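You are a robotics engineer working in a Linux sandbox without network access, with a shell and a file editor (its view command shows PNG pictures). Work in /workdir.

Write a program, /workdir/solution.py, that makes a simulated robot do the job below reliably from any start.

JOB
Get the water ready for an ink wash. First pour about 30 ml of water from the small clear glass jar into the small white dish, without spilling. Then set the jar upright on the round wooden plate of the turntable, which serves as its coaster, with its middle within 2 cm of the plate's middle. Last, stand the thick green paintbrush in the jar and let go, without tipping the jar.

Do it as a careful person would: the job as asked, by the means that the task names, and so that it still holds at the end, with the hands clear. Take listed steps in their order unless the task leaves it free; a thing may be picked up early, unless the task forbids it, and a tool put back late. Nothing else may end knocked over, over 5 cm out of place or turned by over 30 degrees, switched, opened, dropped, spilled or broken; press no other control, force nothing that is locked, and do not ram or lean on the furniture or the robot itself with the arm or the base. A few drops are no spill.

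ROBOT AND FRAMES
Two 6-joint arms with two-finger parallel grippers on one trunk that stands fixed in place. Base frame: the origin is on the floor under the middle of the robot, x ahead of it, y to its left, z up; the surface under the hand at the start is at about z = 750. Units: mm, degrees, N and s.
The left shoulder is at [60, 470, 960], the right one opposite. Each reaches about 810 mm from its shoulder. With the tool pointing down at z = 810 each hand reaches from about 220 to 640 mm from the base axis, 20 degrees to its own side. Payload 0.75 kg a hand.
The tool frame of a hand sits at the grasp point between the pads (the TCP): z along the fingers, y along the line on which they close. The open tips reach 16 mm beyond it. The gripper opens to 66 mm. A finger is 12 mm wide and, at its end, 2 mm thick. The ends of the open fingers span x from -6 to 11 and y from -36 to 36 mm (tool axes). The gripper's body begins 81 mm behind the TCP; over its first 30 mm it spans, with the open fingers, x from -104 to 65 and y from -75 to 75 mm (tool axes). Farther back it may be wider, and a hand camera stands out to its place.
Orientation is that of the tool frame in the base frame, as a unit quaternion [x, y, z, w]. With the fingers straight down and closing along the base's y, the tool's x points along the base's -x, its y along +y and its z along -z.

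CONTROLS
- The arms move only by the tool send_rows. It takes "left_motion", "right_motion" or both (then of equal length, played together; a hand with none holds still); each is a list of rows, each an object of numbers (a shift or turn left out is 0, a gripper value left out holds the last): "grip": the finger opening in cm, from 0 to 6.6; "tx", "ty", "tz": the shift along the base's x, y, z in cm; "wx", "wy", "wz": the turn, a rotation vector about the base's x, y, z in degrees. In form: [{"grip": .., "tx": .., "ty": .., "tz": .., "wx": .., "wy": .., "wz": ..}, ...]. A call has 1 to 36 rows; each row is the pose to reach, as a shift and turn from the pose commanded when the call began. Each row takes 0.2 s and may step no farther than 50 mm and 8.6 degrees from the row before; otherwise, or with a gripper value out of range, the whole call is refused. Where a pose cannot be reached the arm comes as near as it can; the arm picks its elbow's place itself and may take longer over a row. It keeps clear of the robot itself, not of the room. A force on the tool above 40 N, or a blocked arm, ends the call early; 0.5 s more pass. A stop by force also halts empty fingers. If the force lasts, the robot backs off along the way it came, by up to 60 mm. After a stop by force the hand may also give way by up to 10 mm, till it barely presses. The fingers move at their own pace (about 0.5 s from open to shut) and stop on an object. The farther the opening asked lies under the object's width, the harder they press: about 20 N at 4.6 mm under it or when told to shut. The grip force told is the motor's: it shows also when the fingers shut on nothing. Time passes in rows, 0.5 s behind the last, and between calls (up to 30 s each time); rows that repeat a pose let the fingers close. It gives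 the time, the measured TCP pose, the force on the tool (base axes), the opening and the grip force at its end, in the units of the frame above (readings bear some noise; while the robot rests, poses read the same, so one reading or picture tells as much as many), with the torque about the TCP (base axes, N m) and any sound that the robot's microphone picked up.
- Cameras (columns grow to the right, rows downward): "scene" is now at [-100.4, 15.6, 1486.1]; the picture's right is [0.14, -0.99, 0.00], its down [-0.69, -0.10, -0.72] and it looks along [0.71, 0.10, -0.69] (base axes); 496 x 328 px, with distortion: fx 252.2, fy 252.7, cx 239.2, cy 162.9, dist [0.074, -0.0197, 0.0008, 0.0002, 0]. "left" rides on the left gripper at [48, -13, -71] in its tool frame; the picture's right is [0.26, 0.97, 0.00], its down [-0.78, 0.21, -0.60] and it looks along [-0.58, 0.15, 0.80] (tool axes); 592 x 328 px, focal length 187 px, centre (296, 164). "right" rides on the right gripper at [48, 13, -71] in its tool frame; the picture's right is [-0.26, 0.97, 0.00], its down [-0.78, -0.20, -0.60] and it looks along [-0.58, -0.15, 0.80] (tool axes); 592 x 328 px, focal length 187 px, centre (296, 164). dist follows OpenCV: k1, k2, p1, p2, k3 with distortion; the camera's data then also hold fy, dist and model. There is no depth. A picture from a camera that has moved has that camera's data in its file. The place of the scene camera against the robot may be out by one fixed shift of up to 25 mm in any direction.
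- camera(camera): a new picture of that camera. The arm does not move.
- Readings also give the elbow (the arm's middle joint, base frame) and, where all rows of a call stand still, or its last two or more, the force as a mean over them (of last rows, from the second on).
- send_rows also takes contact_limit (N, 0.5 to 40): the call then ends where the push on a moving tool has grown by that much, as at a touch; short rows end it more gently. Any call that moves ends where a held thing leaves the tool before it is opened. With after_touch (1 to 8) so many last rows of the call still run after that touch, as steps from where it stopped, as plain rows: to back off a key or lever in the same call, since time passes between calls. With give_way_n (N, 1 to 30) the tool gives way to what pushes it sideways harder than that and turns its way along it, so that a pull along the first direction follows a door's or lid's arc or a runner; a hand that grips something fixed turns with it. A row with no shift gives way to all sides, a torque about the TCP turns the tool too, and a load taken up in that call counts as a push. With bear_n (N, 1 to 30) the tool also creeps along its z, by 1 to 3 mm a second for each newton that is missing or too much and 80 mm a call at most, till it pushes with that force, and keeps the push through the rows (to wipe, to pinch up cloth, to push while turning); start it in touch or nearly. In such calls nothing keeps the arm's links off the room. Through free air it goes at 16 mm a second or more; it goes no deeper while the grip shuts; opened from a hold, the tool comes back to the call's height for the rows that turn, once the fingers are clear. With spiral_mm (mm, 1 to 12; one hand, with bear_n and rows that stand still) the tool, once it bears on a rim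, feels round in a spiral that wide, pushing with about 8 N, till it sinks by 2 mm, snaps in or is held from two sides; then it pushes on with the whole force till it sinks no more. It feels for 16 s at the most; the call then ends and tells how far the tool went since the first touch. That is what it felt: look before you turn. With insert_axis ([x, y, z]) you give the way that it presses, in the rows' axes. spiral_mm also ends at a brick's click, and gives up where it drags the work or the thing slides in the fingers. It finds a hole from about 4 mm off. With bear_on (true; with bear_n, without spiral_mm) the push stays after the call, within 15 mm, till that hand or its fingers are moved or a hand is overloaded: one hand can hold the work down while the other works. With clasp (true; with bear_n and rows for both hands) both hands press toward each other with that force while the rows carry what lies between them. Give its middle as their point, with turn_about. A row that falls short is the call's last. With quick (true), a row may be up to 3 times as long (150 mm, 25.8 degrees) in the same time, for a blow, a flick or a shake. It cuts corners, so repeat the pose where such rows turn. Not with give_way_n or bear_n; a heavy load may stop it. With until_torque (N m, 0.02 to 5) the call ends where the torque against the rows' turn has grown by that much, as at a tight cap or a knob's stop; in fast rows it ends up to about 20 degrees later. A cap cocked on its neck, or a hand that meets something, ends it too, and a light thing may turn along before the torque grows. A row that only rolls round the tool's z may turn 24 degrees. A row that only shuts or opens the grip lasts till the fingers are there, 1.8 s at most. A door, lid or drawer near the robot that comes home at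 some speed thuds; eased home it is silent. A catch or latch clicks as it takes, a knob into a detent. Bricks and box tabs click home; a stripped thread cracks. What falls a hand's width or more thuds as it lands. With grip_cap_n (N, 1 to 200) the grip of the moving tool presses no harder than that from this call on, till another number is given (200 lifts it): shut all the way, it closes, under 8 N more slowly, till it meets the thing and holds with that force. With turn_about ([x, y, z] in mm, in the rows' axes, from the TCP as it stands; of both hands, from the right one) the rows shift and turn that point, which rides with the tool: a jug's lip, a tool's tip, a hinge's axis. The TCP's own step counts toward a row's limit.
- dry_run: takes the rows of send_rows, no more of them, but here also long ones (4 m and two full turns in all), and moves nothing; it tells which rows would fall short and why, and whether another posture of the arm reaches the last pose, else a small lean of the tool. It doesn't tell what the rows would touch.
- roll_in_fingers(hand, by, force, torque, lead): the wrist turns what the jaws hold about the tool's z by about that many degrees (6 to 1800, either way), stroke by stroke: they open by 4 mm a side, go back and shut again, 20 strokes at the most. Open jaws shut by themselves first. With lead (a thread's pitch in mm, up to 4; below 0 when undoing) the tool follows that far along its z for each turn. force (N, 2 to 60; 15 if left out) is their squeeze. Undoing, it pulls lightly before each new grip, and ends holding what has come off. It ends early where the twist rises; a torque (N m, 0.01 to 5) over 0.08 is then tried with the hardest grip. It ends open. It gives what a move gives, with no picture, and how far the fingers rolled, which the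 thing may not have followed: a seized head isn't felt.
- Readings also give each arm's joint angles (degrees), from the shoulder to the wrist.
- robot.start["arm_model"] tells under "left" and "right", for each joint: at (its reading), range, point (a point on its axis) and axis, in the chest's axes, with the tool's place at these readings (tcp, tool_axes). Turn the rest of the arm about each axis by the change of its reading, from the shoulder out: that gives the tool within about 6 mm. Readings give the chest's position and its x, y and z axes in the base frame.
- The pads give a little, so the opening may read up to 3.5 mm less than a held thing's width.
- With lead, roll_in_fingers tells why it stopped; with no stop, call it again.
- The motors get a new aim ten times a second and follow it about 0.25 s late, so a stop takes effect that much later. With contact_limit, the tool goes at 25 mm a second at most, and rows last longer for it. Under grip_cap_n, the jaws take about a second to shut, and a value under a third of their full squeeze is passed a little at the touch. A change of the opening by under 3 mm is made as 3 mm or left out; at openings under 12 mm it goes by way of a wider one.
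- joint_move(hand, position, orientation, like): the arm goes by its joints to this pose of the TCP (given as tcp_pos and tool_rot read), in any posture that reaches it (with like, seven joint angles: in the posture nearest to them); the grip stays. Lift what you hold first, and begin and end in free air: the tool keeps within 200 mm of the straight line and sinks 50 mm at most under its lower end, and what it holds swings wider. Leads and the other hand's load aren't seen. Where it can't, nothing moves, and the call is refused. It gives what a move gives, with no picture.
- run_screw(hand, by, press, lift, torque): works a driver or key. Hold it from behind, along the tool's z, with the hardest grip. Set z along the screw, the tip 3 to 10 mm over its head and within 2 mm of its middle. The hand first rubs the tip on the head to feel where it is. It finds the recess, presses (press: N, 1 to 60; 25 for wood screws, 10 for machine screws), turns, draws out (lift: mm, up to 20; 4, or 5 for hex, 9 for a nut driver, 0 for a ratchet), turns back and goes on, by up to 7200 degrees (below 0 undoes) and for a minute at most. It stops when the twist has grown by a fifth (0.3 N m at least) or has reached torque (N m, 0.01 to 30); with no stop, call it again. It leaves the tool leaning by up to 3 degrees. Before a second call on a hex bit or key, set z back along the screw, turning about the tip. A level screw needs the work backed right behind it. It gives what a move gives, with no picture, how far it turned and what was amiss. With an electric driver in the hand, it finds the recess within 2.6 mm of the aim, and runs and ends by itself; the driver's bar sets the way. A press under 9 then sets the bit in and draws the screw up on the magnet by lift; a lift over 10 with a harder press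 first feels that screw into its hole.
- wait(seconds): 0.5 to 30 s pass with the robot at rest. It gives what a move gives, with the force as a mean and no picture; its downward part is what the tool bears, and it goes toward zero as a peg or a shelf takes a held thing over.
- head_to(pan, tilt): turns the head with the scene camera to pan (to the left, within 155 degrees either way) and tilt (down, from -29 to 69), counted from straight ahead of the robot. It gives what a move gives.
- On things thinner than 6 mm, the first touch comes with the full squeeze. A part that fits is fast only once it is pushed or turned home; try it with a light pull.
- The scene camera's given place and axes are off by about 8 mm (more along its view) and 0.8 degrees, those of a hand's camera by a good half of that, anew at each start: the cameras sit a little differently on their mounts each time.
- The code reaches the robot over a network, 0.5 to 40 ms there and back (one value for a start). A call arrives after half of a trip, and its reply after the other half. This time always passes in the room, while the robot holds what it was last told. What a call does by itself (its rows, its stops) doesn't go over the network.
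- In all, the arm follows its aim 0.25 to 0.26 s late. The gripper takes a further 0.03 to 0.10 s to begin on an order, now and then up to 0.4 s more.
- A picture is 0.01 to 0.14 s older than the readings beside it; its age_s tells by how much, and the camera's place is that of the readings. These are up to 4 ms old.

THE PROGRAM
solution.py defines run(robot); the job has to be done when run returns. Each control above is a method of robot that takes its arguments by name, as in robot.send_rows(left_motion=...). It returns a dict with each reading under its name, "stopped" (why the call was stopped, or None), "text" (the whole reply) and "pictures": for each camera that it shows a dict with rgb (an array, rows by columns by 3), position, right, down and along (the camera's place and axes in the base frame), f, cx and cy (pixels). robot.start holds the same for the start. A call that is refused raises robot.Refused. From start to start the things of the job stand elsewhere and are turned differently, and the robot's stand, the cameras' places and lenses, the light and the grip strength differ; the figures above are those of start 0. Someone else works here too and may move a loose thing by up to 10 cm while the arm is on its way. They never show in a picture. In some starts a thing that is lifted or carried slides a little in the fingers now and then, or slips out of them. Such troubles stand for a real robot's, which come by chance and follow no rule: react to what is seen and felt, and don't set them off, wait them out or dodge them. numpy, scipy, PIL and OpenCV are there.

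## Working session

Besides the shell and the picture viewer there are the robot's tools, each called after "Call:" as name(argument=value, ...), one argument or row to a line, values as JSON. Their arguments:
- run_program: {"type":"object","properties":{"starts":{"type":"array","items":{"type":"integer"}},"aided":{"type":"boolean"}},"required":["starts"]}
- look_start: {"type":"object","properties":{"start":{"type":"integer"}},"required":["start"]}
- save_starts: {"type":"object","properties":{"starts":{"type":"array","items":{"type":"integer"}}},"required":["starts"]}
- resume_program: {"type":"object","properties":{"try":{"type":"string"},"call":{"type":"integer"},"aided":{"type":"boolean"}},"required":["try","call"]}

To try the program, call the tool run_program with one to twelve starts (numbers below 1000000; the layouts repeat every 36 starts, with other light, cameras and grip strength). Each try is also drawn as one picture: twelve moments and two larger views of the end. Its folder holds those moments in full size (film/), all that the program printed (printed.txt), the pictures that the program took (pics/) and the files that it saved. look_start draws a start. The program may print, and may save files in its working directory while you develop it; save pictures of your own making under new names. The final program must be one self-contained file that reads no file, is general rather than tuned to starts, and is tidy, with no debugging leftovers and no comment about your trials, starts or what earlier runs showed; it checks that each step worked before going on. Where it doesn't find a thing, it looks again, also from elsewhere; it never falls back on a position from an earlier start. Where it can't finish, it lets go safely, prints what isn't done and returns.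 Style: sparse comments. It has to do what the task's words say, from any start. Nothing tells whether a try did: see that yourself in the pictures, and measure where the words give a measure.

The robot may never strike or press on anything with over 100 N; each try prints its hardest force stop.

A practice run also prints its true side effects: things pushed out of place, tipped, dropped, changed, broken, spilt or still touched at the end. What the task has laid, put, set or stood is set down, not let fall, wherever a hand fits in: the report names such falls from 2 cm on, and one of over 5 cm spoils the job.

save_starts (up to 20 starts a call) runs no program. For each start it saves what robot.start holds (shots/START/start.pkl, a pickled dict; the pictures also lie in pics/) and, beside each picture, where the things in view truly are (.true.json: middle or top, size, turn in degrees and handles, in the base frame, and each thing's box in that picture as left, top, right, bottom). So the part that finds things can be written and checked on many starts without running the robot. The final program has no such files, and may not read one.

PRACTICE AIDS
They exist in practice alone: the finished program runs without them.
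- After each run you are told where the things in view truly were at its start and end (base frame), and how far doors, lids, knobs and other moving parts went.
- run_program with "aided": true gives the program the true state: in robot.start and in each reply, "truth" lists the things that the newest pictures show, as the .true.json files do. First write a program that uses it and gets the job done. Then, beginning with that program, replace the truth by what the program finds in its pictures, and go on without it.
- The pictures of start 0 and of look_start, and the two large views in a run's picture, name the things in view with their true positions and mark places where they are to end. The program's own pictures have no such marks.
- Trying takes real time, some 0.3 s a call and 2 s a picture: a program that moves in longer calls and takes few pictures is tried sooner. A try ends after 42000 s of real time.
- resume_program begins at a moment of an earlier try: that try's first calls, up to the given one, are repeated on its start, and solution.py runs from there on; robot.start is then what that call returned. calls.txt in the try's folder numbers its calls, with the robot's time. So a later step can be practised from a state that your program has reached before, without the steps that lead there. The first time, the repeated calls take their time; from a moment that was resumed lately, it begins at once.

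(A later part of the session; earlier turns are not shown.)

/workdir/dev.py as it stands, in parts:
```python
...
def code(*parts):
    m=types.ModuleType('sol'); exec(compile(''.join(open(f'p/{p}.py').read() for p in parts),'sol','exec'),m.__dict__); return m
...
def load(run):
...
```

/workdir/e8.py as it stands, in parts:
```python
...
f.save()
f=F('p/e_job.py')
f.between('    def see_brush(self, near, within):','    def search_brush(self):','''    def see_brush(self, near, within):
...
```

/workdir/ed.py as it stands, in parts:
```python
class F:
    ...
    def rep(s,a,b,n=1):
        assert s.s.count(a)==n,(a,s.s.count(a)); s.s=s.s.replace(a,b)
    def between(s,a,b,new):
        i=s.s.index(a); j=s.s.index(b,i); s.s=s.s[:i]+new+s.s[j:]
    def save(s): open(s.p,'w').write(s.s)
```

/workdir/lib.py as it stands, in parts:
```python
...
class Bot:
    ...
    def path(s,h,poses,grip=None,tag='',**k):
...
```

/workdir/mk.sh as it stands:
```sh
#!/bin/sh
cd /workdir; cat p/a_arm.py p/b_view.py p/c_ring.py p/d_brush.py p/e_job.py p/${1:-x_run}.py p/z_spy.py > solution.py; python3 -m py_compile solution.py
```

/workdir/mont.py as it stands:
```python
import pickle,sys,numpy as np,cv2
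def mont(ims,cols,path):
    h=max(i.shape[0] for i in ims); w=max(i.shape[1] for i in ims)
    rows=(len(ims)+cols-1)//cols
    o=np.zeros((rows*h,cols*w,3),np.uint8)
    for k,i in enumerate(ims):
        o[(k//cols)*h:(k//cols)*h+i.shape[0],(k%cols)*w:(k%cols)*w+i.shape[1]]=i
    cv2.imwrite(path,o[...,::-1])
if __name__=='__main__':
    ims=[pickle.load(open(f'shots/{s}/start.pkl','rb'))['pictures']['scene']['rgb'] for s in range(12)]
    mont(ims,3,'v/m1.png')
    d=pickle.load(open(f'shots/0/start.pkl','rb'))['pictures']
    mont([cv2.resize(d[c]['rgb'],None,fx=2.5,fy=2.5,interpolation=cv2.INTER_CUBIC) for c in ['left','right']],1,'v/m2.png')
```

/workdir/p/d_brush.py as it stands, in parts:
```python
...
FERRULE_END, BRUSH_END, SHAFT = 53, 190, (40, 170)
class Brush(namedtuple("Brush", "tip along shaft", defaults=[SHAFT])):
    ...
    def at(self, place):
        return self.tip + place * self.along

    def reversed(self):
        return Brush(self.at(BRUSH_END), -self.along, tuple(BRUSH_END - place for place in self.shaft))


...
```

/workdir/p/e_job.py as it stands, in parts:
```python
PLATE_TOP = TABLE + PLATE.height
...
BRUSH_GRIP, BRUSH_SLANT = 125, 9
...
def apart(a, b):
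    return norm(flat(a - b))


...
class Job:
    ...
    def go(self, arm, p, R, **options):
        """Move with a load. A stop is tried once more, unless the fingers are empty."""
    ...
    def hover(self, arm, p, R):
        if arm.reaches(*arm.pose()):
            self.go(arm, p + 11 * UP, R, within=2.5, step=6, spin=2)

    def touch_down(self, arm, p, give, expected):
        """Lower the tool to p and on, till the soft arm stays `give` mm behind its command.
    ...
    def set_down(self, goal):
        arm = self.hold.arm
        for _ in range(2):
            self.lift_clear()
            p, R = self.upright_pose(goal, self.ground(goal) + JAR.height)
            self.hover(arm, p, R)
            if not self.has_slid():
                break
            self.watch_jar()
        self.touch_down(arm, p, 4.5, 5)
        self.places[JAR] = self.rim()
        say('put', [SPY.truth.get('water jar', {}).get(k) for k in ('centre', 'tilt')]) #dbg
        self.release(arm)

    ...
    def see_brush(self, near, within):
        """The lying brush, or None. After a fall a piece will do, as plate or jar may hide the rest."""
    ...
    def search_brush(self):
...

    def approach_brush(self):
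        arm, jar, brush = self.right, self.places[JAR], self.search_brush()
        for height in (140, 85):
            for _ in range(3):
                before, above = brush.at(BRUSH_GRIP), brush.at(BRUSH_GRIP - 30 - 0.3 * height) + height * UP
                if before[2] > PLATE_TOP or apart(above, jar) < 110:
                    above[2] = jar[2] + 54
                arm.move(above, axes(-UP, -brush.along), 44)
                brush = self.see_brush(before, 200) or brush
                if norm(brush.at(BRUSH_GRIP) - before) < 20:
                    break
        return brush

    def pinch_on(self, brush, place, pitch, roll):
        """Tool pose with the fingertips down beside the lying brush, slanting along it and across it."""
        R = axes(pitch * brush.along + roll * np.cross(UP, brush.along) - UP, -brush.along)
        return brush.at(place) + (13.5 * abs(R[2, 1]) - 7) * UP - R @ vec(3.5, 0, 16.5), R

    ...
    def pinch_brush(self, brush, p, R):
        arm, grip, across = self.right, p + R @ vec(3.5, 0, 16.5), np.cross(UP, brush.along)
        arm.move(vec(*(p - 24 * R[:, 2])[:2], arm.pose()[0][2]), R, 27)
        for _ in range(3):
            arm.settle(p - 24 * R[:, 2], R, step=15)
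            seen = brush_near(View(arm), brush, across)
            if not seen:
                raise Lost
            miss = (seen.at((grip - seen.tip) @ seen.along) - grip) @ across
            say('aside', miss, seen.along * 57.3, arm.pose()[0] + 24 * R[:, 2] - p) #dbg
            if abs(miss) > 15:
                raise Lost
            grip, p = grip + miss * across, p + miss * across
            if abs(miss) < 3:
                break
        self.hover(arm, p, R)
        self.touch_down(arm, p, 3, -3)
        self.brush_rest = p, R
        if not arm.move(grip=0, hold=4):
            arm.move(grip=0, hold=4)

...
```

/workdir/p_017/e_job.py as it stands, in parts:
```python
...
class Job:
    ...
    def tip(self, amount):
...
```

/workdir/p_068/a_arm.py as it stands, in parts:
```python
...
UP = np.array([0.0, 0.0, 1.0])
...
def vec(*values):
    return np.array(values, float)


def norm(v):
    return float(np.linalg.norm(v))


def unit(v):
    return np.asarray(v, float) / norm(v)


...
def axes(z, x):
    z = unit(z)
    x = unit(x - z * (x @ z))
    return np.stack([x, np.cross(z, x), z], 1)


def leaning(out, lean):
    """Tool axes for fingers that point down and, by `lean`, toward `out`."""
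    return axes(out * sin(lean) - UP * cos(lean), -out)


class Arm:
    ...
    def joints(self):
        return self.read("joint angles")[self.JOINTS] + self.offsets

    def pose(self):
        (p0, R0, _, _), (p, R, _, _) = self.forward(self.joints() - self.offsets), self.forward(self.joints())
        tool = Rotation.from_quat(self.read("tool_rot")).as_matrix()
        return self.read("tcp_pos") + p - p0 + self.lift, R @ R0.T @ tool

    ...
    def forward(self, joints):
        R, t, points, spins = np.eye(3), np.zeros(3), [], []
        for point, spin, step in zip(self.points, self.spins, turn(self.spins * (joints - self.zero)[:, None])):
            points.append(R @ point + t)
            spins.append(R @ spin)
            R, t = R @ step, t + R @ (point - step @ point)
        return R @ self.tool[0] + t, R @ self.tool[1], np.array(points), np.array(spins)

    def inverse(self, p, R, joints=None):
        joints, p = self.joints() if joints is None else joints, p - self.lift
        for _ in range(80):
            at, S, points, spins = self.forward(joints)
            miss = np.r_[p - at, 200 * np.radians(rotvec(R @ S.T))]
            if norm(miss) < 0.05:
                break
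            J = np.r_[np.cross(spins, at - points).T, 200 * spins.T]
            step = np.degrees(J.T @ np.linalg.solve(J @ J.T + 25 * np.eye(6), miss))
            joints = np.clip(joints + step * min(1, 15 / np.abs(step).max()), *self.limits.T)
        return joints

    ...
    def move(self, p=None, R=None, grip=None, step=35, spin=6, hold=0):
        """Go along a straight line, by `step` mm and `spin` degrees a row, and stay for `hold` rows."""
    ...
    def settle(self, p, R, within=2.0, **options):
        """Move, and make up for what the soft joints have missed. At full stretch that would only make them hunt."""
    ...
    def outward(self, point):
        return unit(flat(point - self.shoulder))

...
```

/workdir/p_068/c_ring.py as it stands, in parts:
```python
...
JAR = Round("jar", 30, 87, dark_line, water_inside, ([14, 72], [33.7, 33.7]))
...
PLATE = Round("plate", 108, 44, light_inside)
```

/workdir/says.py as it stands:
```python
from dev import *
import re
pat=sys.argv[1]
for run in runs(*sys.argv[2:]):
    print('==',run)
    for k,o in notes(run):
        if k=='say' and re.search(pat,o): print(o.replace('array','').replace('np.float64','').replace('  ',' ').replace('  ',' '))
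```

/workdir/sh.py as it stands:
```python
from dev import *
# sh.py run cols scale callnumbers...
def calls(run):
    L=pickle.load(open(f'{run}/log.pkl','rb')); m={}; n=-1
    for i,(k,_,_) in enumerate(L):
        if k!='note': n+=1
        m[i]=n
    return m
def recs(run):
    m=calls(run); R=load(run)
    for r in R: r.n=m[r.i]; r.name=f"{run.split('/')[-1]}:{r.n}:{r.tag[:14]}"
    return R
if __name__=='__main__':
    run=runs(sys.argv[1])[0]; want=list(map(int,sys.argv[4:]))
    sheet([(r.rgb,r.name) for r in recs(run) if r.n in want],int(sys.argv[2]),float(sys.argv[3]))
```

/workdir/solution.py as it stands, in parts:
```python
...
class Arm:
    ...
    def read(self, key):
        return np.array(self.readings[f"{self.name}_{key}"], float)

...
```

View /workdir/runs/077_start10/film.png

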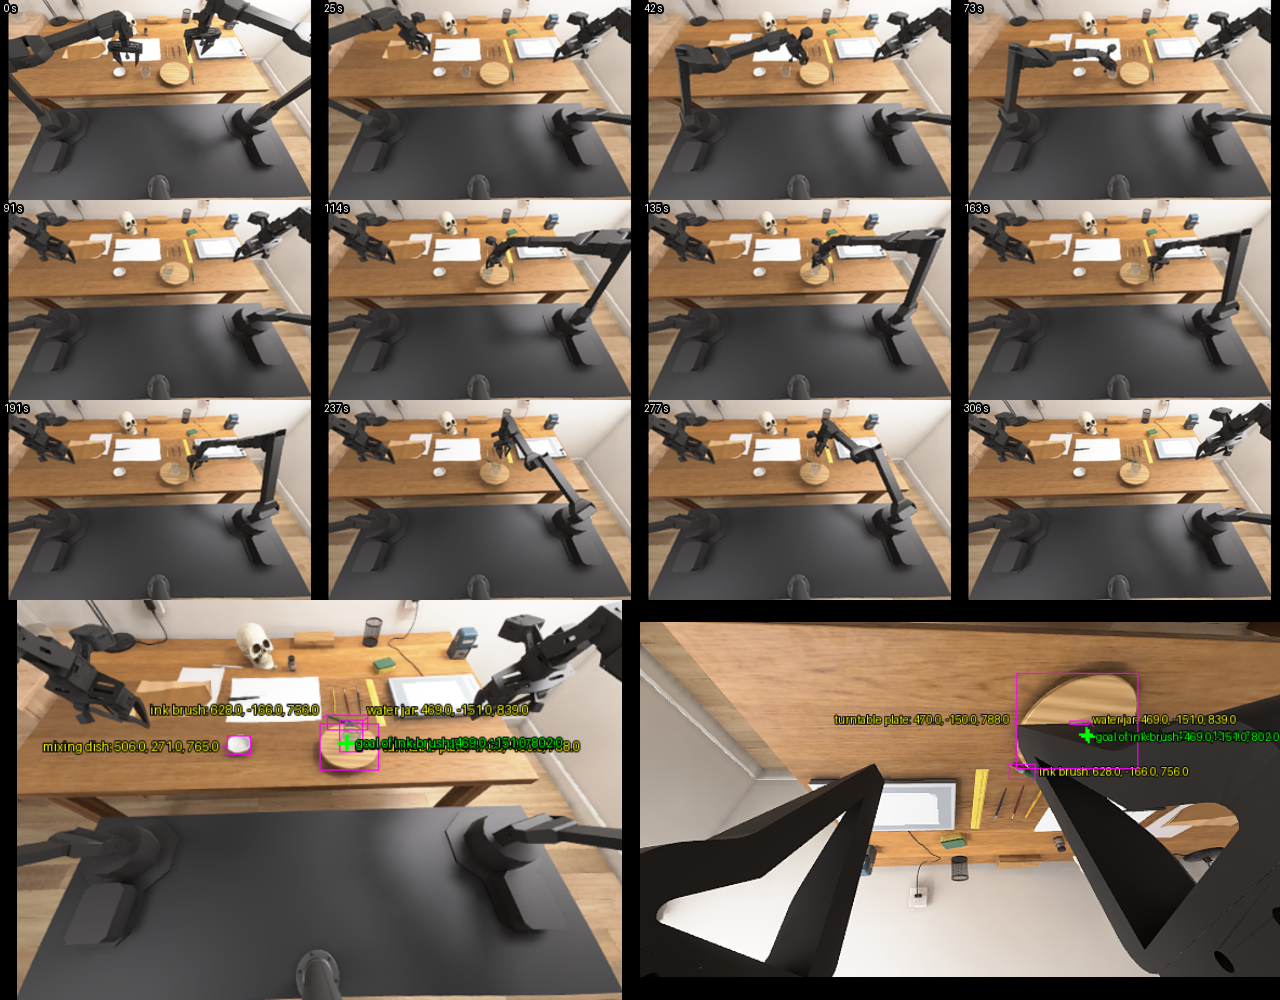

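```bash
cd /workdir && python3 - <<'E'
from dev import *
np.set_printoptions(precision=1,suppress=True,linewidth=200)
L=pickle.load(open('runs/077_start18/log.pkl','rb')); n=-1
print(np.array(L[0][2]['arm_model']['right']['range']))
for k,kw,o in L:
    if k=='note': continue
    n+=1
    if n in(126,127,130,132,140):
        print(n,o['text'][:600])
        for r in kw['right_motion']: print('   ',np.array([r[k] for k in('tx','ty','tz','wx','wy','wz')]))
E
```

```text
[[-175.  175.]
 [-104.   70.]
 [   0.    0.]
 [   2.  178.]
 [-175.  175.]
 [-105.  126.]
 [-175.  175.]]
126 time: 181.3
left_tcp_pos: [288.6, 391.6, 1078.4]
left_tool_rot: [0.152, 0.979, -0.046, 0.128]
left_contact_force: [-0.1, -0.5, 0.5]
left_ft_torque: [0.06, 0.14, 0.04]
left_gripper_width: 65.8
left_grasp_force: 0.0
left_joint angles: [16.2, -32.2, 0.0, 117.4, 3.3, 79.7, -1.5]
left_elbow: [-45.0, 501.0, 1246.0]
right_tcp_pos: [629.3, -138.3, 955.6]
right_tool_rot: [-0.087, 0.971, 0.158, 0.158]
right_contact_force: [14.9, 8.5, 10.1]
right_ft_torque: [-0.28, 0.29, 0.0]
right_gripper_width: 26.9
right_grasp_force: 0.1
right_joint angles: [27.3, 66.5, 0.0, 1.9, 9.8, 87.6, 18.7]
right_elbow: [326.0, 
    [ 1.3  0.5 -0.   5.2 -2.6  0.1]
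    [ 2.5  0.8 -0.   9.7 -5.1 -0.1]
    [ 3.7  1.1 -0.  14.3 -7.5 -0.4]
    [ 4.9  1.4 -0.  18.8 -9.9 -0.7]
    [  6.1   1.8  -0.1  23.4 -12.4  -1. ]
127 time: 184.5
left_tcp_pos: [288.6, 391.6, 1078.4]
left_tool_rot: [0.152, 0.979, -0.046, 0.128]
left_contact_force: [-0.5, 0.1, 0.4]
left_ft_torque: [0.02, 0.12, 0.03]
left_gripper_width: 65.8
left_grasp_force: 0.1
left_joint angles: [16.2, -32.2, 0.0, 117.4, 3.3, 79.7, -1.5]
left_elbow: [-45.2, 500.9, 1245.1]
right_tcp_pos: [549.0, -179.2, 891.3]
right_tool_rot: [-0.032, 0.993, 0.063, -0.092]
right_contact_force: [14.3, 7.4, 6.7]
right_ft_torque: [0.12, -0.4, -0.03]
right_gripper_width: 26.9
right_grasp_force: 0.1
right_joint angles: [26.9, 71.5, 0.0, 1.7, 11.9, 113.0, 27.2]
right_elbow: [331.2
    [-0.9 -0.5 -3.7 -2.4  5.1 -0.4]
    [-1.8 -0.9 -7.5 -4.9 10.3 -0.7]
    [-2.7 -1.4 -7.7 -6.1 13.1 -1. ]
    [-3.6 -1.9 -7.8 -7.3 15.9 -1.2]
    [-4.5 -2.3 -7.9 -8.5 18.6 -1.5]
    [-5.3 -2.7 -8.  -9.6 21.1 -1.8]
    [ -6.   -3.1  -8.  -10.6  23.4  -2. ]
    [ -6.8  -3.4  -7.9 -11.5  25.6  -2.3]
    [ -7.4  -3.8  -7.9 -12.4  27.6  -2.5]
    [ -8.   -4.1  -7.8 -13.2  29.5  -2.7]
    [ -8.6  -4.3  -7.7 -13.9  31.3  -3. ]
    [ -9.1  -4.6  -7.6 -14.6  33.   -3.2]
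130 time: 188.2
left_tcp_pos: [288.7, 391.6, 1078.4]
left_tool_rot: [0.152, 0.979, -0.046, 0.128]
left_contact_force: [-0.4, -0.8, 0.7]
left_ft_torque: [0.04, 0.09, 0.01]
left_gripper_width: 65.8
left_grasp_force: 0.1
left_joint angles: [16.2, -32.3, 0.0, 117.4, 3.3, 79.7, -1.5]
left_elbow: [-45.2, 500.9, 1245.1]
right_tcp_pos: [447.5, -119.0, 904.6]
right_tool_rot: [0.1, 0.971, -0.034, -0.214]
right_contact_force: [19.3, 16.6, 8.4]
right_ft_torque: [0.3, -0.25, -0.1]
right_gripper_width: 66.1
right_grasp_force: 0.1
right_joint angles: [37.0, 71.3, 0.0, 2.0, 17.1, 126.6, 56.5]
right_elbow: [301.8,
    [-1.9 -0.3  0.4 -2.6  4.9 -0. ]
    [-3.8 -0.6  0.8 -5.1  9.8 -0. ]
    [-4.7  0.7  0.9 -5.6 10.9 -3.6]
    [-5.6  2.   1.  -6.5 12.  -7.3]
    [ -6.6   3.4   1.   -7.9  12.8 -11. ]
    [ -7.6   4.7   1.  -10.   12.7 -14.1]
    [ -8.7   5.9   0.9 -12.   11.9 -15.6]
    [ -9.2   6.6   0.6 -14.3   8.7 -12.5]
132 time: 190.4
left_tcp_pos: [288.7, 391.6, 1078.4]
left_tool_rot: [0.152, 0.979, -0.046, 0.128]
left_contact_force: [0.3, 0.2, 0.8]
left_ft_torque: [0.03, 0.09, 0.03]
left_gripper_width: 65.8
left_grasp_force: 0.0
left_joint angles: [16.2, -32.3, 0.0, 117.4, 3.3, 79.7, -1.6]
left_elbow: [-45.2, 500.9, 1245.1]
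right_tcp_pos: [561.5, -149.4, 890.8]
right_tool_rot: [-0.107, 0.988, -0.088, 0.061]
right_contact_force: [12.0, 10.2, 8.4]
right_ft_torque: [-0.11, 0.3, -0.04]
right_gripper_width: 44.1
right_grasp_force: 0.1
right_joint angles: [36.7, 71.4, 0.0, 1.8, -12.8, 105.5, 20.7]
right_elbow: [303.
    [ 1.5 -1.2 -0.4 -0.6 -3.2  3.8]
    [ 3.1 -1.8 -0.8 -0.3 -7.2  7.5]
    [  4.7  -2.3  -1.1   0.2 -11.1  11.1]
    [  6.4  -2.7  -1.4   0.7 -15.1  14.6]
    [  8.1  -3.   -1.5   1.3 -19.1  18.1]
    [  9.9  -3.2  -1.5   2.  -23.1  21.7]
    [ 11.7  -3.4  -1.4   2.6 -27.3  25.2]
140 time: 197.5
left_tcp_pos: [288.7, 391.6, 1078.4]
left_tool_rot: [0.152, 0.979, -0.046, 0.128]
left_contact_force: [0.2, -0.6, 0.5]
left_ft_torque: [0.05, 0.05, 0.02]
left_gripper_width: 65.8
left_grasp_force: 0.1
left_joint angles: [16.2, -32.3, 0.0, 117.4, 3.3, 79.6, -1.6]
left_elbow: [-45.2, 500.9, 1245.1]
right_tcp_pos: [555.4, -176.0, 895.2]
right_tool_rot: [-0.054, 0.986, 0.127, -0.098]
right_contact_force: [-8.9, -3.2, -1.1]
right_ft_torque: [0.11, -0.34, -0.12]
right_gripper_width: 26.9
right_grasp_force: 0.0
right_joint angles: [24.6, 71.9, 0.0, 1.0, 19.1, 111.3, 24.6]
right_elbow: [33
    [-0.4 -0.4 -0.1 -1.3  1.2 -0.8]
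    [-1.  -0.3 -0.1 -2.2  2.5 -1. ]
    [-1.3 -0.6 -0.1 -3.1  3.6 -1.6]
    [-1.7 -0.8 -0.1 -4.   4.6 -2.1]
    [-2.  -0.9 -0.1 -4.9  5.5 -2.6]
    [-2.3 -1.1 -0.1 -5.8  6.3 -3. ]
    [-2.5 -1.3 -0.1 -6.6  6.9 -3.4]
    [-2.8 -1.5 -0.1 -7.5  7.5 -3.8]
```

```bash
cd /workdir && cat > t106.py <<'E'
from dev import *
import glob,os
np.set_printoptions(precision=0,suppress=True,linewidth=200)
for run in sorted(glob.glob('runs/0[5-7]*')):
    if not os.path.exists(run+'/log.pkl'): continue
    L=pickle.load(open(f'{run}/log.pkl','rb')); n=-1; out={}
    for k,kw,o in L:
        if k=='note': continue
        n+=1
        if k!='send_rows': continue
        s='right' if kw.get('right_motion') else 'left'; j=np.array(o[s+'_joint angles'])
        if j[3]<14 or j[1]>69 or j[5]>124 or j[5]<-103 or abs(j[6])>172 or abs(j[4])>172:
            out.setdefault((s,kw['tag']),[]).append((n,int(j[1]),int(j[3]),int(j[5]),int(j[6])))
    if out: print(run,{k:v[:2] for k,v in out.items()},flush=True)
E
timeout 560 python3 t106.py | cut -c1-420 | tail -50; python3 - <<'E'
import sys; sys.path.insert(0,'/workdir')
from sh import *
S=code('a_arm'); np=S.np
L=pickle.load(open('runs/077_start18/log.pkl','rb')); st=L[0][2]
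a=S.Arm(types.SimpleNamespace(start=st),'right',dict(st))
for e in (2,5,8,12,16,20,25,30,40):
    for sh in (45,62):
        p,R,pts,_=a.forward(np.array([27,sh,e,0,90,0.])); print(e,sh,round(np.linalg.norm(p-200*R[:,2]-a.shoulder),1),round(np.linalg.norm(pts[4]-pts[1]),1),end=' | ')
    print()
print(a.points,a.shoulder)
E
```

```text
runs/074_start0 {('right', 'free_hands<attempt'): [(103, 64, 12, 94, -55)]}
runs/074_start10 {('right', 'free_hands<attempt'): [(199, 61, 13, 101, -63)]}
runs/075_start1 {('right', 'shift_brush<take_brush'): [(133, 61, 13, 101, -41)]}
runs/075_start3 {('right', 'approach_brush<take_brush'): [(100, 65, 13, 100, -66), (136, 65, 12, 95, -75)], ('right', 'shift_brush<take_brush'): [(104, 61, 12, 98, -68), (138, 61, 13, 98, -75)], ('right', 'pinch_brush<shift_brush'): [(106, 62, 13, 101, -4), (139, 49, 40, 67, -175)], ('right', 'touch_down<pinch_brush'): [(143, 60, 46, 52, -175), (144, 60, 47, 52, -175)], ('right', 'go<shift_brush'): [(150, 61, 47, 51,
runs/076_start0 {('right', 'approach_brush<take_brush'): [(106, 66, 12, 98, -86), (108, 66, 11, 94, -84)], ('right', 'free_hands<attempt'): [(110, 64, 11, 95, -84)], ('right', 'park<withdraw'): [(111, 58, 12, 101, -84)]}
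runs/076_start4 {('right', 'shift_brush<take_brush'): [(243, 62, 13, 97, -41)]}
runs/077_start1 {('right', 'shift_brush<take_brush'): [(194, 60, 12, 100, -29)], ('right', 'approach_brush<take_brush'): [(266, 62, 13, 104, 104)]}
runs/077_start10 {('right', 'shift_brush<take_brush'): [(156, 60, 13, 102, -26), (176, 64, 9, 114, -18)], ('right', 'pinch_brush<shift_brush'): [(157, 66, 6, 91, -27), (158, 68, 7, 90, -27)], ('right', 'touch_down<pinch_brush'): [(160, 68, 7, 92, -27), (180, 69, 8, 108, -21)], ('right', 'go<shift_brush'): [(163, 66, 8, 93, -27), (182, 67, 10, 108, -21)], ('right', 'release<free_hands'): [(164, 66, 7, 93, -27), (165, 
runs/077_start18 {('right', 'shift_brush<take_brush'): [(125, 61, 12, 101, 19), (138, 71, 1, 99, 19)], ('right', 'pinch_brush<shift_brush'): [(126, 66, 1, 87, 18), (127, 71, 1, 113, 27)], ('right', 'free_hands<attempt'): [(129, 71, 1, 114, 27), (144, 64, 1, 126, 32)], ('right', 'search_brush<approach_brush'): [(130, 71, 2, 126, 56), (145, 70, 2, 126, 47)], ('right', 'approach_brush<take_brush'): [(132, 71, 1, 105, 20
runs/077_start2 {('right', 'shift_brush<take_brush'): [(106, 62, 13, 104, -42), (172, 60, 12, 106, -45)]}
runs/077_start3 {('right', 'approach_brush<take_brush'): [(85, 65, 13, 102, -60)], ('right', 'shift_brush<take_brush'): [(89, 62, 12, 102, -59)]}
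runs/077_start7 {('right', 'approach_brush<take_brush'): [(153, 60, 13, 100, 149), (154, 59, 22, 95, 175)], ('right', 'shift_brush<take_brush'): [(156, 57, 22, 98, 175), (202, 57, 13, 103, 175)], ('right', 'pinch_brush<shift_brush'): [(157, 57, 20, 99, 175), (158, 57, 21, 98, 175)], ('right', 'touch_down<pinch_brush'): [(160, 64, 13, 101, 175), (161, 64, 15, 100, 175)], ('right', 'go<shift_brush'): [(186, 66, 22, 88,
2 45 603.7 603.9 | 2 62 603.7 603.9 | 
5 45 604.8 604.9 | 5 62 604.8 604.9 | 
8 45 605.5 605.6 | 8 62 605.5 605.6 | 
12 45 605.7 605.8 | 12 62 605.7 605.8 | 
16 45 605.2 605.3 | 16 62 605.2 605.3 | 
20 45 604.0 604.1 | 20 62 604.0 604.1 | 
25 45 601.4 601.5 | 25 62 601.4 601.5 | 
30 45 597.6 597.7 | 30 62 597.6 597.7 | 
40 45 586.8 586.9 | 40 62 586.8 586.9 | 
[[  60.  -470.   912.1]
 [  60.  -470.   960.2]
 [ 147.9 -358.1 1230.9]
 [ 271.4 -200.8 1225.7]
 [ 333.1 -122.2 1223.2]
 [ 332.1 -123.2 1118.4]] [  60.  -470.   960.2]
```

```bash
cd /workdir && PYTHONPATH=. python3 - <<'E'
from ed import F
f=F('p/a_arm.py')
f.rep('''        joints, p = self.joints() if joints is None else joints, p - self.lift
        for _ in range(80):''','''        joints, p = self.joints() if joints is None else joints, p - self.lift
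        # The elbow is kept from going straight, where it would lock.
        wrist = p - 200 * R[:, 2] - self.shoulder
        p = p - unit(wrist) * max(0, norm(wrist) - 602)
        for _ in range(80):''')
f.save()
f=F('p/e_job.py')
f.between('    def approach_brush(self):','    def pinch_on(','''    def roll_toward(self, R):
        """The wrist cannot roll right round, so a wide turn of the right hand goes by way of its middle."""
        arm, (p, now) = self.right, self.right.pose()
        if now[:, 0] @ R[:, 0] < 0:
            arm.move(p, leaning(arm.outward(p), 0))

    def approach_brush(self):
        arm, jar, brush = self.right, self.places[JAR], self.search_brush()
        for height in (140, 85):
            for _ in range(3):
                ahead = brush if brush.along @ arm.outward(brush.tip) > -0.3 else brush.reversed()
                above, R = ahead.at(BRUSH_GRIP - 30 - 0.3 * height) + height * UP, axes(-UP, -ahead.along)
                if brush.tip[2] > PLATE_TOP or apart(above, jar) < 110:
                    above[2] = jar[2] + 54
                self.roll_toward(R)
                arm.move(above, R, 44)
                before = brush.at(BRUSH_END / 2)
                brush = self.see_brush(before, 200) or brush
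                if norm(brush.at(BRUSH_END / 2) - before) < 20:
                    break
        return brush

''')
f.rep('''        arm.move(vec(*(p - 24 * R[:, 2])[:2], arm.pose()[0][2]), R, 27)
        for _ in range(3):
            arm.settle(p - 24 * R[:, 2], R, step=15)
''','''        self.roll_toward(R)
        arm.move(vec(*(p - 24 * R[:, 2])[:2], arm.pose()[0][2]), R, 27)
        for _ in range(3):
            self.go(arm, p - 24 * R[:, 2], R, step=15)
''')
f.rep('''        self.hover(arm, p, R)
        self.touch_down(arm, p, 3, -3)
        self.brush_rest = p, R
''','''        self.hover(arm, p, R)
        if brush.tip[2] > PLATE_TOP and apart(grip, self.places[PLATE]) > PLATE.radius - 12:
            self.go(arm, p - 3 * UP, R, within=6, step=3)
        else:
            self.touch_down(arm, p, 3, -3)
        self.brush_rest = p, R
''')
f.save()
E
cat > t107.py <<'E'
from dev import *
import glob,os
m={}
for run in sorted(glob.glob('runs/0[5-6]*'))+sorted(glob.glob('runs/07[0-3]*')):
    if not os.path.exists(run+'/log.pkl'): continue
    L=pickle.load(open(f'{run}/log.pkl','rb'))
    for k,kw,o in L:
        if k!='send_rows': continue
        s='right' if kw.get('right_motion') else 'left'; j=o[s+'_joint angles']
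        if j[3]<26: m.setdefault(kw['tag'],[]).append((round(j[3]),run[5:]))
for k,v in m.items(): print(k,len(v),sorted(v)[:3])
E
timeout 500 python3 t107.py
```

```text
(no output)
```

```bash
cd /workdir && ./mk.sh x_drop && python3 -c "import ast;ast.parse(open('solution.py').read())"
```

```text
(no output)
```

Call:
run_program(
  starts=[18,3,10,7,0,5],
  aided=true,
)

```text
start 18: the program ran to its end; ended at 320 s after 218 calls; force stops 0; side effects: brush green was dropped, not set down; picture: runs/078_start18/film.png
truly, at the start (base frame, mm): water jar middle [519.0, 156.0, 794.0], turned -64.0 degrees; mixing dish middle [534.0, 320.0, 765.0], turned 173.0 degrees; turntable top [520.0, -50.0, 795.0], turned -90.0 degrees; ink brush middle [520.0, -200.0, 756.0], turned -90.0 degrees; turntable plate middle [520.0, -50.0, 788.0], turned to -0.0 degrees (shut 0.0, open 360.0)
truly, at the end (base frame, mm): water jar middle [522.0, -48.0, 839.0], turned -83.0 degrees; mixing dish middle [534.0, 320.0, 765.0], turned 173.0 degrees; turntable top [520.0, -50.0, 795.0], turned -95.0 degrees; ink brush middle [602.0, -58.0, 801.0], turned 168.0 degrees
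truly, parts that move: turntable plate turns from 0 (shut) to 360 (open) degrees: -0 at the start, -5.4 to 2.9 on the way, -5.3 at the end; light box switch turns from -10 (shut) to 10 (open) degrees: -10 at the start, -10 to -10 on the way, -10 at the end; dimmer dial turns from 0 (shut) to 240 (open) degrees: 0 at the start, 0 to 0 on the way, 0 at the end
drop u=0.28 113 brush [  -3. -139.  756.] yaw 102.0 tilt 92 tt [520. -50.] -4.9 jar [2. 2.]
   TXT 136 ['heard: thud']
drop u=0.48 138 brush [  93. -155.  756.] yaw 166.0 tilt 92 tt [520. -50.] -5.4 jar [2. 2.]
   TXT 195 ['heard: thud']
drop u=0.69 197 brush [ 82.  -8. 801.] yaw 168.0 tilt 92 tt [520. -50.] -5.3 jar [2. 2.]
FAILED the brush lies where the hand cannot take it
end 218 brush [ 82.  -8. 801.] yaw 168.0 tilt 92 tt [520. -50.] -5.3 jar [2. 2.]

start 3: the program ran to its end; ended at 713 s after 573 calls; force stops 1, the hardest at 57 N; side effects: none; picture: runs/078_start3/film.png
truly, at the start (base frame, mm): water jar middle [337.0, 164.0, 794.0], turned 26.0 degrees; mixing dish middle [511.0, 272.0, 765.0], turned -147.0 degrees; turntable top [420.0, -50.0, 795.0], turned -90.0 degrees; ink brush middle [420.0, -200.0, 756.0], turned -90.0 degrees; turntable plate middle [420.0, -50.0, 788.0], turned to -0.0 degrees (shut 0.0, open 360.0)
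truly, at the end (base frame, mm): water jar middle [423.0, -52.0, 839.0], turned 22.0 degrees; mixing dish middle [511.0, 272.0, 765.0], turned -147.0 degrees; turntable top [420.0, -50.0, 795.0], turned -87.0 degrees; ink brush middle [448.0, -205.0, 756.0], turned -90.0 degrees
truly, parts that move: turntable plate turns from 0 (shut) to 360 (open) degrees: -0 at the start, -0 to 5.8 on the way, 3.2 at the end; dimmer dial turns from 0 (shut) to 240 (open) degrees: 0 at the start, 0 to 0 on the way, 0 at the end; light box switch turns from -10 (shut) to 10 (open) degrees: -10 at the start, -10 to -10 on the way, -10 at the end
   TXT 83 ['heard: thud']
drop u=0.78 85 brush [136. -61. 784.] yaw 23.0 tilt 69 tt [420. -50.] 1.2 jar [ 2. -2.]
   STOP 164 stopped in row 1 (right hand): the force on the tool passed its limit at 57 N (the readings are from after the stop); the commanded pose is now the measured one
recover 219 ['take_brush']
recover 335 ['take_brush']
recover 450 ['take_brush']
recover 569 ['take_brush']
FAILED things kept slipping or moving
end 573 brush [  28. -155.  756.] yaw -90.0 tilt 92 tt [420. -50.] 3.2 jar [ 3. -2.]

start 10: the program ran to its end; ended at 708 s after 508 calls; force stops 0; side effects: brush green was dropped, not set down; picture: runs/078_start10/film.png
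truly, at the start (base frame, mm): water jar middle [492.0, 65.0, 794.0], turned 95.0 degrees; mixing dish middle [506.0, 271.0, 765.0], turned -126.0 degrees; turntable top [470.0, -150.0, 795.0], turned -90.0 degrees; ink brush middle [470.0, -300.0, 756.0], turned -90.0 degrees; turntable plate middle [470.0, -150.0, 788.0], turned to -0.0 degrees (shut 0.0, open 360.0)
truly, at the end (base frame, mm): water jar middle [469.0, -149.0, 839.0], turned 59.0 degrees; mixing dish middle [506.0, 271.0, 765.0], turned -126.0 degrees; turntable top [469.0, -150.0, 795.0], turned -86.0 degrees; ink brush middle [472.0, -131.0, 880.0], turned -135.0 degrees; turntable plate middle [469.0, -150.0, 788.0], turned to 4.4 degrees (shut 0.0, open 360.0)
truly, parts that move: turntable plate turns from 0 (shut) to 360 (open) degrees: -0 at the start, -3.2 to 12 on the way, 4.4 at the end; light box switch turns from -10 (shut) to 10 (open) degrees: -10 at the start, -10 to -10 on the way, -10 at the end
   TXT 116 ['heard: thud']
drop u=0.51 118 brush [ 58. -19. 801.] yaw -9.0 tilt 92 tt [ 470. -150.] 3.0 jar [0. 3.]
   TXT 181 ['heard: thud']
drop u=0.74 183 brush [ 96.   8. 801.] yaw -11.0 tilt 92 tt [ 470. -150.] 9.3 jar [-1.  3.]
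   TXT 236 ['heard: thud']
drop u=0.76 238 brush [147.   0. 756.] yaw 171.0 tilt 92 tt [ 469. -150.] 9.7 jar [0. 3.]
recover 334 ['place_brush', 'hanging_brush']
   STOP 413 stopped in row 8 (right hand): the held thing left the tool; the commanded pose is now the measured one
recover 413 ['place_brush', 'go']
recover 450 ['place_brush', 'take_brush', 'shift_brush', 'go']
end 508 brush [  3.  19. 880.] yaw -135.0 tilt 31 tt [ 469. -150.] 4.4 jar [0. 1.]

start 7: the program ran to its end; ended at 189 s after 122 calls; force stops 0; side effects: none; picture: runs/078_start7/film.png
truly, at the start (base frame, mm): water jar middle [518.0, 61.0, 794.0], turned 0.0 degrees; mixing dish middle [576.0, 248.0, 765.0], turned -97.0 degrees; turntable top [520.0, -100.0, 795.0], turned -90.0 degrees; ink brush middle [520.0, -250.0, 756.0], turned -90.0 degrees; turntable plate middle [520.0, -100.0, 788.0], turned to -0.0 degrees (shut 0.0, open 360.0)
truly, at the end (base frame, mm): water jar middle [518.0, -75.0, 839.0], turned -7.0 degrees; mixing dish middle [576.0, 248.0, 765.0], turned -97.0 degrees; turntable top [520.0, -100.0, 795.0], turned -95.0 degrees; ink brush middle [671.0, -97.0, 756.0], turned -20.0 degrees
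truly, parts that move: turntable plate turns from 0 (shut) to 360 (open) degrees: -0 at the start, -6.8 to -0 on the way, -4.8 at the end
   TXT 108 ['heard: thud']
drop u=0.69 110 brush [151.   3. 756.] yaw -20.0 tilt 92 tt [ 520. -100.] -6.7 jar [3. 1.]
FAILED the brush lies where the hand cannot take it
end 122 brush [151.   3. 756.] yaw -20.0 tilt 92 tt [ 520. -100.] -4.8 jar [-2. 25.]

start 0: the program ran to its end; ended at 153 s after 102 calls; force stops 0; side effects: none; picture: runs/078_start0/film.png
truly, at the start (base frame, mm): water jar middle [446.0, 110.0, 794.0], turned -104.0 degrees; mixing dish middle [560.0, 257.0, 765.0], turned -76.0 degrees; turntable top [470.0, -50.0, 795.0], turned -90.0 degrees; ink brush middle [470.0, -200.0, 756.0], turned -90.0 degrees; turntable plate middle [470.0, -50.0, 788.0], turned to -0.0 degrees (shut 0.0, open 360.0)
truly, at the end (base frame, mm): water jar middle [465.0, -53.0, 839.0], turned -113.0 degrees; mixing dish middle [560.0, 257.0, 765.0], turned -76.0 degrees; turntable top [470.0, -50.0, 795.0], turned -85.0 degrees; ink brush middle [502.0, -22.0, 801.0], turned -174.0 degrees
truly, parts that move: turntable plate turns from 0 (shut) to 360 (open) degrees: -0 at the start, -0 to 4.6 on the way, 4.6 at the end; light box switch turns from -10 (shut) to 10 (open) degrees: -10 at the start, -10 to -10 on the way, -10 at the end
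   TXT 78 ['heard: thud, thud']
drop u=0.87 80 brush [ 32.  28. 801.] yaw -174.0 tilt 92 tt [470. -50.] 4.6 jar [-5. -3.]
FAILED the brush lies where the hand cannot take it
end 102 brush [ 32.  28. 801.] yaw -174.0 tilt 92 tt [470. -50.] 4.6 jar [-5. -3.]

start 5: the program ran to its end; ended at 424 s after 310 calls; force stops 0; side effects: brush green was dropped, not set down; picture: runs/078_start5/film.png
truly, at the start (base frame, mm): water jar middle [629.0, 137.0, 794.0], turned 9.0 degrees; mixing dish middle [528.0, 305.0, 765.0], turned 106.0 degrees; turntable top [520.0, -100.0, 795.0], turned -90.0 degrees; ink brush middle [520.0, -250.0, 756.0], turned -90.0 degrees; turntable plate middle [520.0, -100.0, 788.0], turned to -0.0 degrees (shut 0.0, open 360.0)
truly, at the end (base frame, mm): water jar middle [523.0, -95.0, 839.0], turned -17.0 degrees; mixing dish middle [528.0, 305.0, 765.0], turned 106.0 degrees; turntable top [520.0, -100.0, 795.0], turned -96.0 degrees; ink brush middle [532.0, -79.0, 880.0], turned 145.0 degrees
truly, parts that move: turntable plate turns from 0 (shut) to 360 (open) degrees: -0 at the start, -5.8 to 0.8 on the way, -5.8 at the end; light box switch turns from -10 (shut) to 10 (open) degrees: -10 at the start, -10 to -10 on the way, -10 at the end; dimmer dial turns from 0 (shut) to 240 (open) degrees: 0 at the start, 0 to 0 on the way, 0 at the end
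drop u=0.87 116 brush [  96. -193.  757.] yaw -41.0 tilt 89 tt [ 520. -100.] -5.8 jar [3. 5.]
   TXT 183 ['heard: thud']
drop u=0.44 185 brush [  67. -153.  756.] yaw -50.0 tilt 92 tt [ 520. -100.] -5.8 jar [3. 5.]
drop u=0.90 251 brush [  83. -267.  756.] yaw 144.0 tilt 92 tt [ 520. -100.] -5.8 jar [3. 5.]
end 310 brush [ 12.  21. 880.] yaw 145.0 tilt 32 tt [ 520. -100.] -5.8 jar [3. 5.]
```

```bash
cd /workdir && python3 says.py 'brush \[|shift|aside|down|ease|RECOVER' 078_start3 | cut -c1-170 | sed -n '8,110p'
```

```text
[77] down [ 3.2 3.5 -4.9] 5.81
[87] brush [ 527.8 -121.9 801. ] [ 31. -48.2 0. ] [ 74. 144.] 750.00 155.70 [556.0, -111.0, 784.0]
[87] brush [572.9 -91.4 757. ] [ 31. -48.2 0. ] [ 67. 151.] 750.00 154.10 [556.0, -111.0, 784.0]
[90] brush [514.8 -91.9 801. ] [ 52.7 -22.5 0. ] [ 72. 118.] 794.00 99.47 [556.0, -111.0, 784.0]
[92] brush [526.6 -97.7 801. ] [ 51.2 -25.6 0. ] [ 61. 129.] 750.00 99.38 [556.0, -111.0, 784.0]
[92] brush [ 545.1 -109.3 757. ] [ 51.2 -25.7 0. ] [ 51. 139.] 750.00 100.56 [556.0, -111.0, 784.0]
[94] brush [527. -98.8 801. ] [ 50.9 -26.4 0. ] [ 59. 131.] 750.00 113.44 [556.0, -111.0, 784.0]
[94] brush [ 560. -116.7 757. ] [-50.8 26.5 -0. ] [ 40 170] 750.00 124.59 [556.0, -111.0, 784.0]
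[96] brush [527.4 -98.8 801. ] [ 51.6 -24.9 0. ] [ 62. 128.] 750.00 104.61 [556.0, -111.0, 784.0]
[96] brush [ 538.5 -109.1 757. ] [ 51.6 -25. 0. ] [ 43. 147.] 750.00 105.09 [556.0, -111.0, 784.0]
[98] brush [ 537.5 -104.6 801. ] [-50.6 26.8 -0. ] [ 40 170] 750.00 128.56 [556.0, -111.0, 784.0]
[98] brush [ 560.5 -116.3 757. ] [-50.6 26.8 -0. ] [ 40 170] 750.00 127.72 [556.0, -111.0, 784.0]
[100] brush [526.8 -98.7 801. ] [ 51.4 -25.2 0. ] [ 61. 129.] 750.00 103.59 [556.0, -111.0, 784.0]
[100] brush [ 538.1 -108.6 757. ] [ 51.5 -25.2 0. ] [ 41. 149.] 750.00 104.09 [556.0, -111.0, 784.0]
[100] ease -42.82 [ 68.3 -22.6 0. ]
[100] shift 28.63 7.20 [ 567.6 -129.3 770.1] [ 8.5 17.4 -53.9] [ 454.5 -215.5 770.1]
[106] aside 12.49 [ 42.8 -38.1 0. ] [ 1. -0.1 0.7]
[110] aside 4.41 [ 40.1 -40.9 0. ] [ 0. -0.9 0.3]
[113] aside -0.75 [ 41.2 -39.9 0. ] [ 0.1 -0. 0.5]
[120] down [ 2.2 0.7 -4.4] 5.92
[134] down [-3.3 -1.8 -6.9] 3.60
[138] brush [ 400.3 -216.8 801. ] [-57.2 -2.8 -0. ] [ 40 170] 750.00 197.31 [430.0, -203.0, 756.0]
[138] brush [ 427.7 -204.5 757. ] [-57.2 -2.8 -0. ] [ 40 170] 750.00 188.49 [430.0, -203.0, 756.0]
[140] brush [ 400.7 -202.8 801. ] [-57.3 -2.3 -0. ] [ 40 170] 750.00 175.02 [430.0, -203.0, 756.0]
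[140] brush [ 429.7 -204.5 757. ] [-57.3 -2.3 -0. ] [ 40 170] 750.00 166.36 [430.0, -203.0, 756.0]
[142] brush [ 392.2 -203.3 801. ] [57.2 2.5 0. ] [ 63. 155.] 750.00 159.95 [430.0, -203.0, 756.0]
[142] brush [ 406.8 -206.4 757. ] [57.2 2.6 0. ] [ 45. 173.] 750.00 160.93 [430.0, -203.0, 756.0]
[144] brush [ 384.8 -204.2 801. ] [57.3 2. 0. ] [ 62. 156.] 750.00 167.79 [430.0, -203.0, 756.0]
[144] brush [ 430.8 -205.3 757. ] [-57.3 -2.1 -0. ] [ 40 170] 750.00 168.52 [430.0, -203.0, 756.0]
[146] brush [ 392.3 -203.6 801. ] [57.2 2.7 0. ] [ 64. 154.] 750.00 160.82 [430.0, -203.0, 756.0]
[146] brush [ 407.2 -206.2 757. ] [57.2 2.6 0. ] [ 45. 173.] 750.00 161.88 [430.0, -203.0, 756.0]
[146] ease 11.56 [ 0. -0. 0.]
[146] shift 26.08 4.00 [ 354.9 -210.6 768.1] [ 20.8 7.3 -52.9] [ 366.9 -205.4 768.1]
[152] aside -4.27 [57.3 2.4 0. ] [-3.8 -5.1 -5.9]
[155] aside 0.11 [57.3 2.3 0. ] [ 0.8 0.1 -1.7]
[163] down [ 1.6 5.3 -2.8] 6.57
[178] down [-1.2 -1.6 -4. ] 4.78
[182] brush [ 408.8 -217.4 801. ] [-57.1 4.7 -0. ] [ 40 170] 750.00 185.21 [440.0, -206.0, 756.0]
[182] brush [ 438.4 -206.8 757. ] [-57.1 4.8 -0. ] [ 40 170] 750.00 178.66 [440.0, -206.0, 756.0]
[184] brush [ 411.5 -201.8 801. ] [-57.1 5.1 -0. ] [ 40 170] 750.00 160.75 [440.0, -206.0, 756.0]
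[184] brush [ 440.3 -206.7 757. ] [-57.1 5.1 -0. ] [ 40 170] 750.00 154.49 [440.0, -206.0, 756.0]
[186] brush [ 402.7 -200.9 801. ] [57.1 -5. 0. ] [ 63. 155.] 750.00 149.72 [440.0, -206.0, 756.0]
[186] brush [ 416.6 -205.8 757. ] [57.1 -4.9 0. ] [ 44. 174.] 750.00 150.35 [440.0, -206.0, 756.0]
[188] brush [ 396.1 -200.6 801. ] [57. -5.5 0. ] [ 62. 156.] 750.00 154.50 [440.0, -206.0, 756.0]
[188] brush [ 441.7 -208. 757. ] [-57. 5.4 -0. ] [ 40 170] 750.00 155.02 [440.0, -206.0, 756.0]
[190] brush [ 402.2 -201.1 801. ] [57.1 -5.1 0. ] [ 63. 155.] 750.00 150.06 [440.0, -206.0, 756.0]
[190] brush [ 417.1 -205.9 757. ] [57.1 -5. 0. ] [ 44. 174.] 750.00 150.62 [440.0, -206.0, 756.0]
[190] ease 14.62 [-0. -0. 0.]
[190] shift 26.93 1.60 [ 502.1 -213.4 765.5] [-11.2 1. -56.2] [ 504.5 -213.6 765.5]
[196] aside 1.22 [57.2 -2.6 0. ] [-1.3 0. -1.2]
[202] down [-3.5 -0.1 -3.6] 5.80
[217] down [-3.8 -1. -3.5] 3.41
[219] RECOVER [' File "solution.py", line 1243, in take_brush', ' raise Lost'] ['attempt', 'drop', 'take_brush']
[222] brush [ 409.7 -219. 801. ] [-57.1 4.7 -0. ] [ 40 170] 750.00 186.05 [442.0, -207.0, 756.0]
[222] brush [ 438.7 -208.2 757. ] [-57.1 4.7 -0. ] [ 40 170] 750.00 179.91 [442.0, -207.0, 756.0]
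[224] brush [ 411.9 -202.7 801. ] [-57.1 4.8 -0. ] [ 40 170] 750.00 161.53 [442.0, -207.0, 756.0]
[224] brush [ 440.8 -208. 757. ] [-57.1 5. -0. ] [ 40 170] 750.00 155.24 [442.0, -207.0, 756.0]
[226] brush [ 403.9 -201.9 801. ] [57.1 -4.9 0. ] [ 63. 155.] 750.00 150.66 [442.0, -207.0, 756.0]
[226] brush [ 417.9 -206.7 757. ] [57.1 -4.7 0. ] [ 44. 174.] 750.00 151.38 [442.0, -207.0, 756.0]
[228] brush [ 396.4 -201.9 801. ] [57.1 -5.3 0. ] [ 62. 156.] 750.00 155.96 [442.0, -207.0, 756.0]
[228] brush [ 442.6 -209.1 757. ] [-57.1 5. -0. ] [ 40 170] 750.00 156.58 [442.0, -207.0, 756.0]
[230] brush [ 404.7 -202. 801. ] [57.1 -4.8 0. ] [ 64. 154.] 750.00 150.18 [442.0, -207.0, 756.0]
[230] brush [ 419. -207.1 757. ] [57.1 -4.8 0. ] [ 45. 173.] 750.00 150.80 [442.0, -207.0, 756.0]
[230] ease 15.99 [-0. -0. 0.]
[230] shift 27.61 1.60 [ 503.1 -214.1 765.5] [-11.2 0.9 -56.2] [ 503.6 -213.5 765.5]
[236] aside 0.89 [57.2 -2.6 0. ] [-1.9 -1. -1.1]
[242] down [-1.6 -0.6 -3.5] 5.20
[256] down [ 1.9 1.6 -3.8] 3.29
[260] brush [ 412.6 -217. 801. ] [-57.2 3.5 -0. ] [ 40 170] 750.00 184.40 [445.0, -205.0, 756.0]
[260] brush [ 442.3 -205.8 757. ] [-57.2 3.7 -0. ] [ 40 170] 750.00 177.86 [445.0, -205.0, 756.0]
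[262] brush [ 415.4 -200.5 801. ] [-57.2 4.1 -0. ] [ 40 170] 750.00 158.53 [445.0, -205.0, 756.0]
[262] brush [ 444.3 -205.4 757. ] [-57.1 4.2 -0. ] [ 40 170] 750.00 152.24 [445.0, -205.0, 756.0]
[264] brush [ 406.8 -200. 801. ] [57.2 -4.1 0. ] [ 63. 155.] 750.00 147.75 [445.0, -205.0, 756.0]
[264] brush [ 420.9 -205. 757. ] [57.2 -3.9 0. ] [ 44. 174.] 750.00 148.41 [445.0, -205.0, 756.0]
[266] brush [ 399.6 -200.6 801. ] [57.1 -4.4 0. ] [ 62. 156.] 750.00 154.09 [445.0, -205.0, 756.0]
[266] brush [ 445.6 -206.9 757. ] [-57.1 4.3 -0. ] [ 40 170] 750.00 154.60 [445.0, -205.0, 756.0]
[268] brush [ 407.1 -200.6 801. ] [57.2 -3.8 0. ] [ 64. 154.] 750.00 148.66 [445.0, -205.0, 756.0]
[268] brush [ 421.6 -205.2 757. ] [57.2 -3.8 0. ] [ 45. 173.] 750.00 149.31 [445.0, -205.0, 756.0]
[268] ease 14.20 [-0. -0. 0.]
[268] shift 26.77 1.60 [ 506.1 -210.8 765.5] [-11.2 0.8 -56.2] [ 503.9 -213.5 765.5]
[274] aside 0.73 [57.3 -1.1 0. ] [-1.1 -0.7 -2.2]
[280] down [-3.3 -0.2 -3.5] 4.80
[294] down [-3.5 0.7 -3.9] 6.30
[298] brush [ 409.6 -218.2 801. ] [-57.2 3.8 -0. ] [ 40 170] 750.00 186.36 [441.0, -206.0, 756.0]
[298] brush [ 438.7 -206.9 757. ] [-57.2 3.8 -0. ] [ 40 170] 750.00 179.97 [441.0, -206.0, 756.0]
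[300] brush [ 411.9 -201.5 801. ] [-57.1 4.3 -0. ] [ 40 170] 750.00 161.06 [441.0, -206.0, 756.0]
[300] brush [ 440.9 -206.5 757. ] [-57.1 4.4 -0. ] [ 40 170] 750.00 154.56 [441.0, -206.0, 756.0]
[302] brush [ 403.9 -200.7 801. ] [57.1 -4.4 0. ] [ 64. 154.] 750.00 149.32 [441.0, -206.0, 756.0]
[302] brush [ 418.6 -205.7 757. ] [57.2 -4.1 0. ] [ 45. 173.] 750.00 149.99 [441.0, -206.0, 756.0]
[304] brush [ 396.1 -201.3 801. ] [57.1 -4.6 0. ] [ 62. 156.] 750.00 155.90 [441.0, -206.0, 756.0]
[304] brush [ 441.8 -207.9 757. ] [-57.1 4.6 -0. ] [ 40 170] 750.00 156.46 [441.0, -206.0, 756.0]
[306] brush [ 403.7 -201.1 801. ] [57.2 -4.1 0. ] [ 64. 154.] 750.00 149.88 [441.0, -206.0, 756.0]
[306] brush [ 417.8 -206. 757. ] [57.2 -4.1 0. ] [ 45. 173.] 750.00 150.52 [441.0, -206.0, 756.0]
[306] ease 14.51 [-0. -0. 0.]
[306] shift 25.84 1.60 [ 502.5 -212.1 765.5] [-11.2 0.8 -56.2] [ 504. -213.5 765.5]
[312] aside 0.53 [57.3 -2.4 0. ] [-1.9 1.5 -1. ]
[319] down [ 5.7 0.1 -3.5] 3.40
[333] down [ 6.1 1.4 -3.8] 5.01
[335] RECOVER [' File "solution.py", line 1243, in take_brush', ' raise Lost'] ['attempt', 'drop', 'take_brush']
[338] brush [ 410.6 -217. 801. ] [-57.1 4.2 -0. ] [ 40 170] 750.00 184.37 [443.0, -204.0, 756.0]
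[338] brush [ 440.4 -205.6 757. ] [-57.2 4.1 -0. ] [ 40 170] 750.00 178.07 [443.0, -204.0, 756.0]
[340] brush [ 413.6 -200.2 801. ] [-57.1 4.3 -0. ] [ 40 170] 750.00 158.99 [443.0, -204.0, 756.0]
[340] brush [ 442.6 -205.1 757. ] [-57.1 4.4 -0. ] [ 40 170] 750.00 152.61 [443.0, -204.0, 756.0]
```

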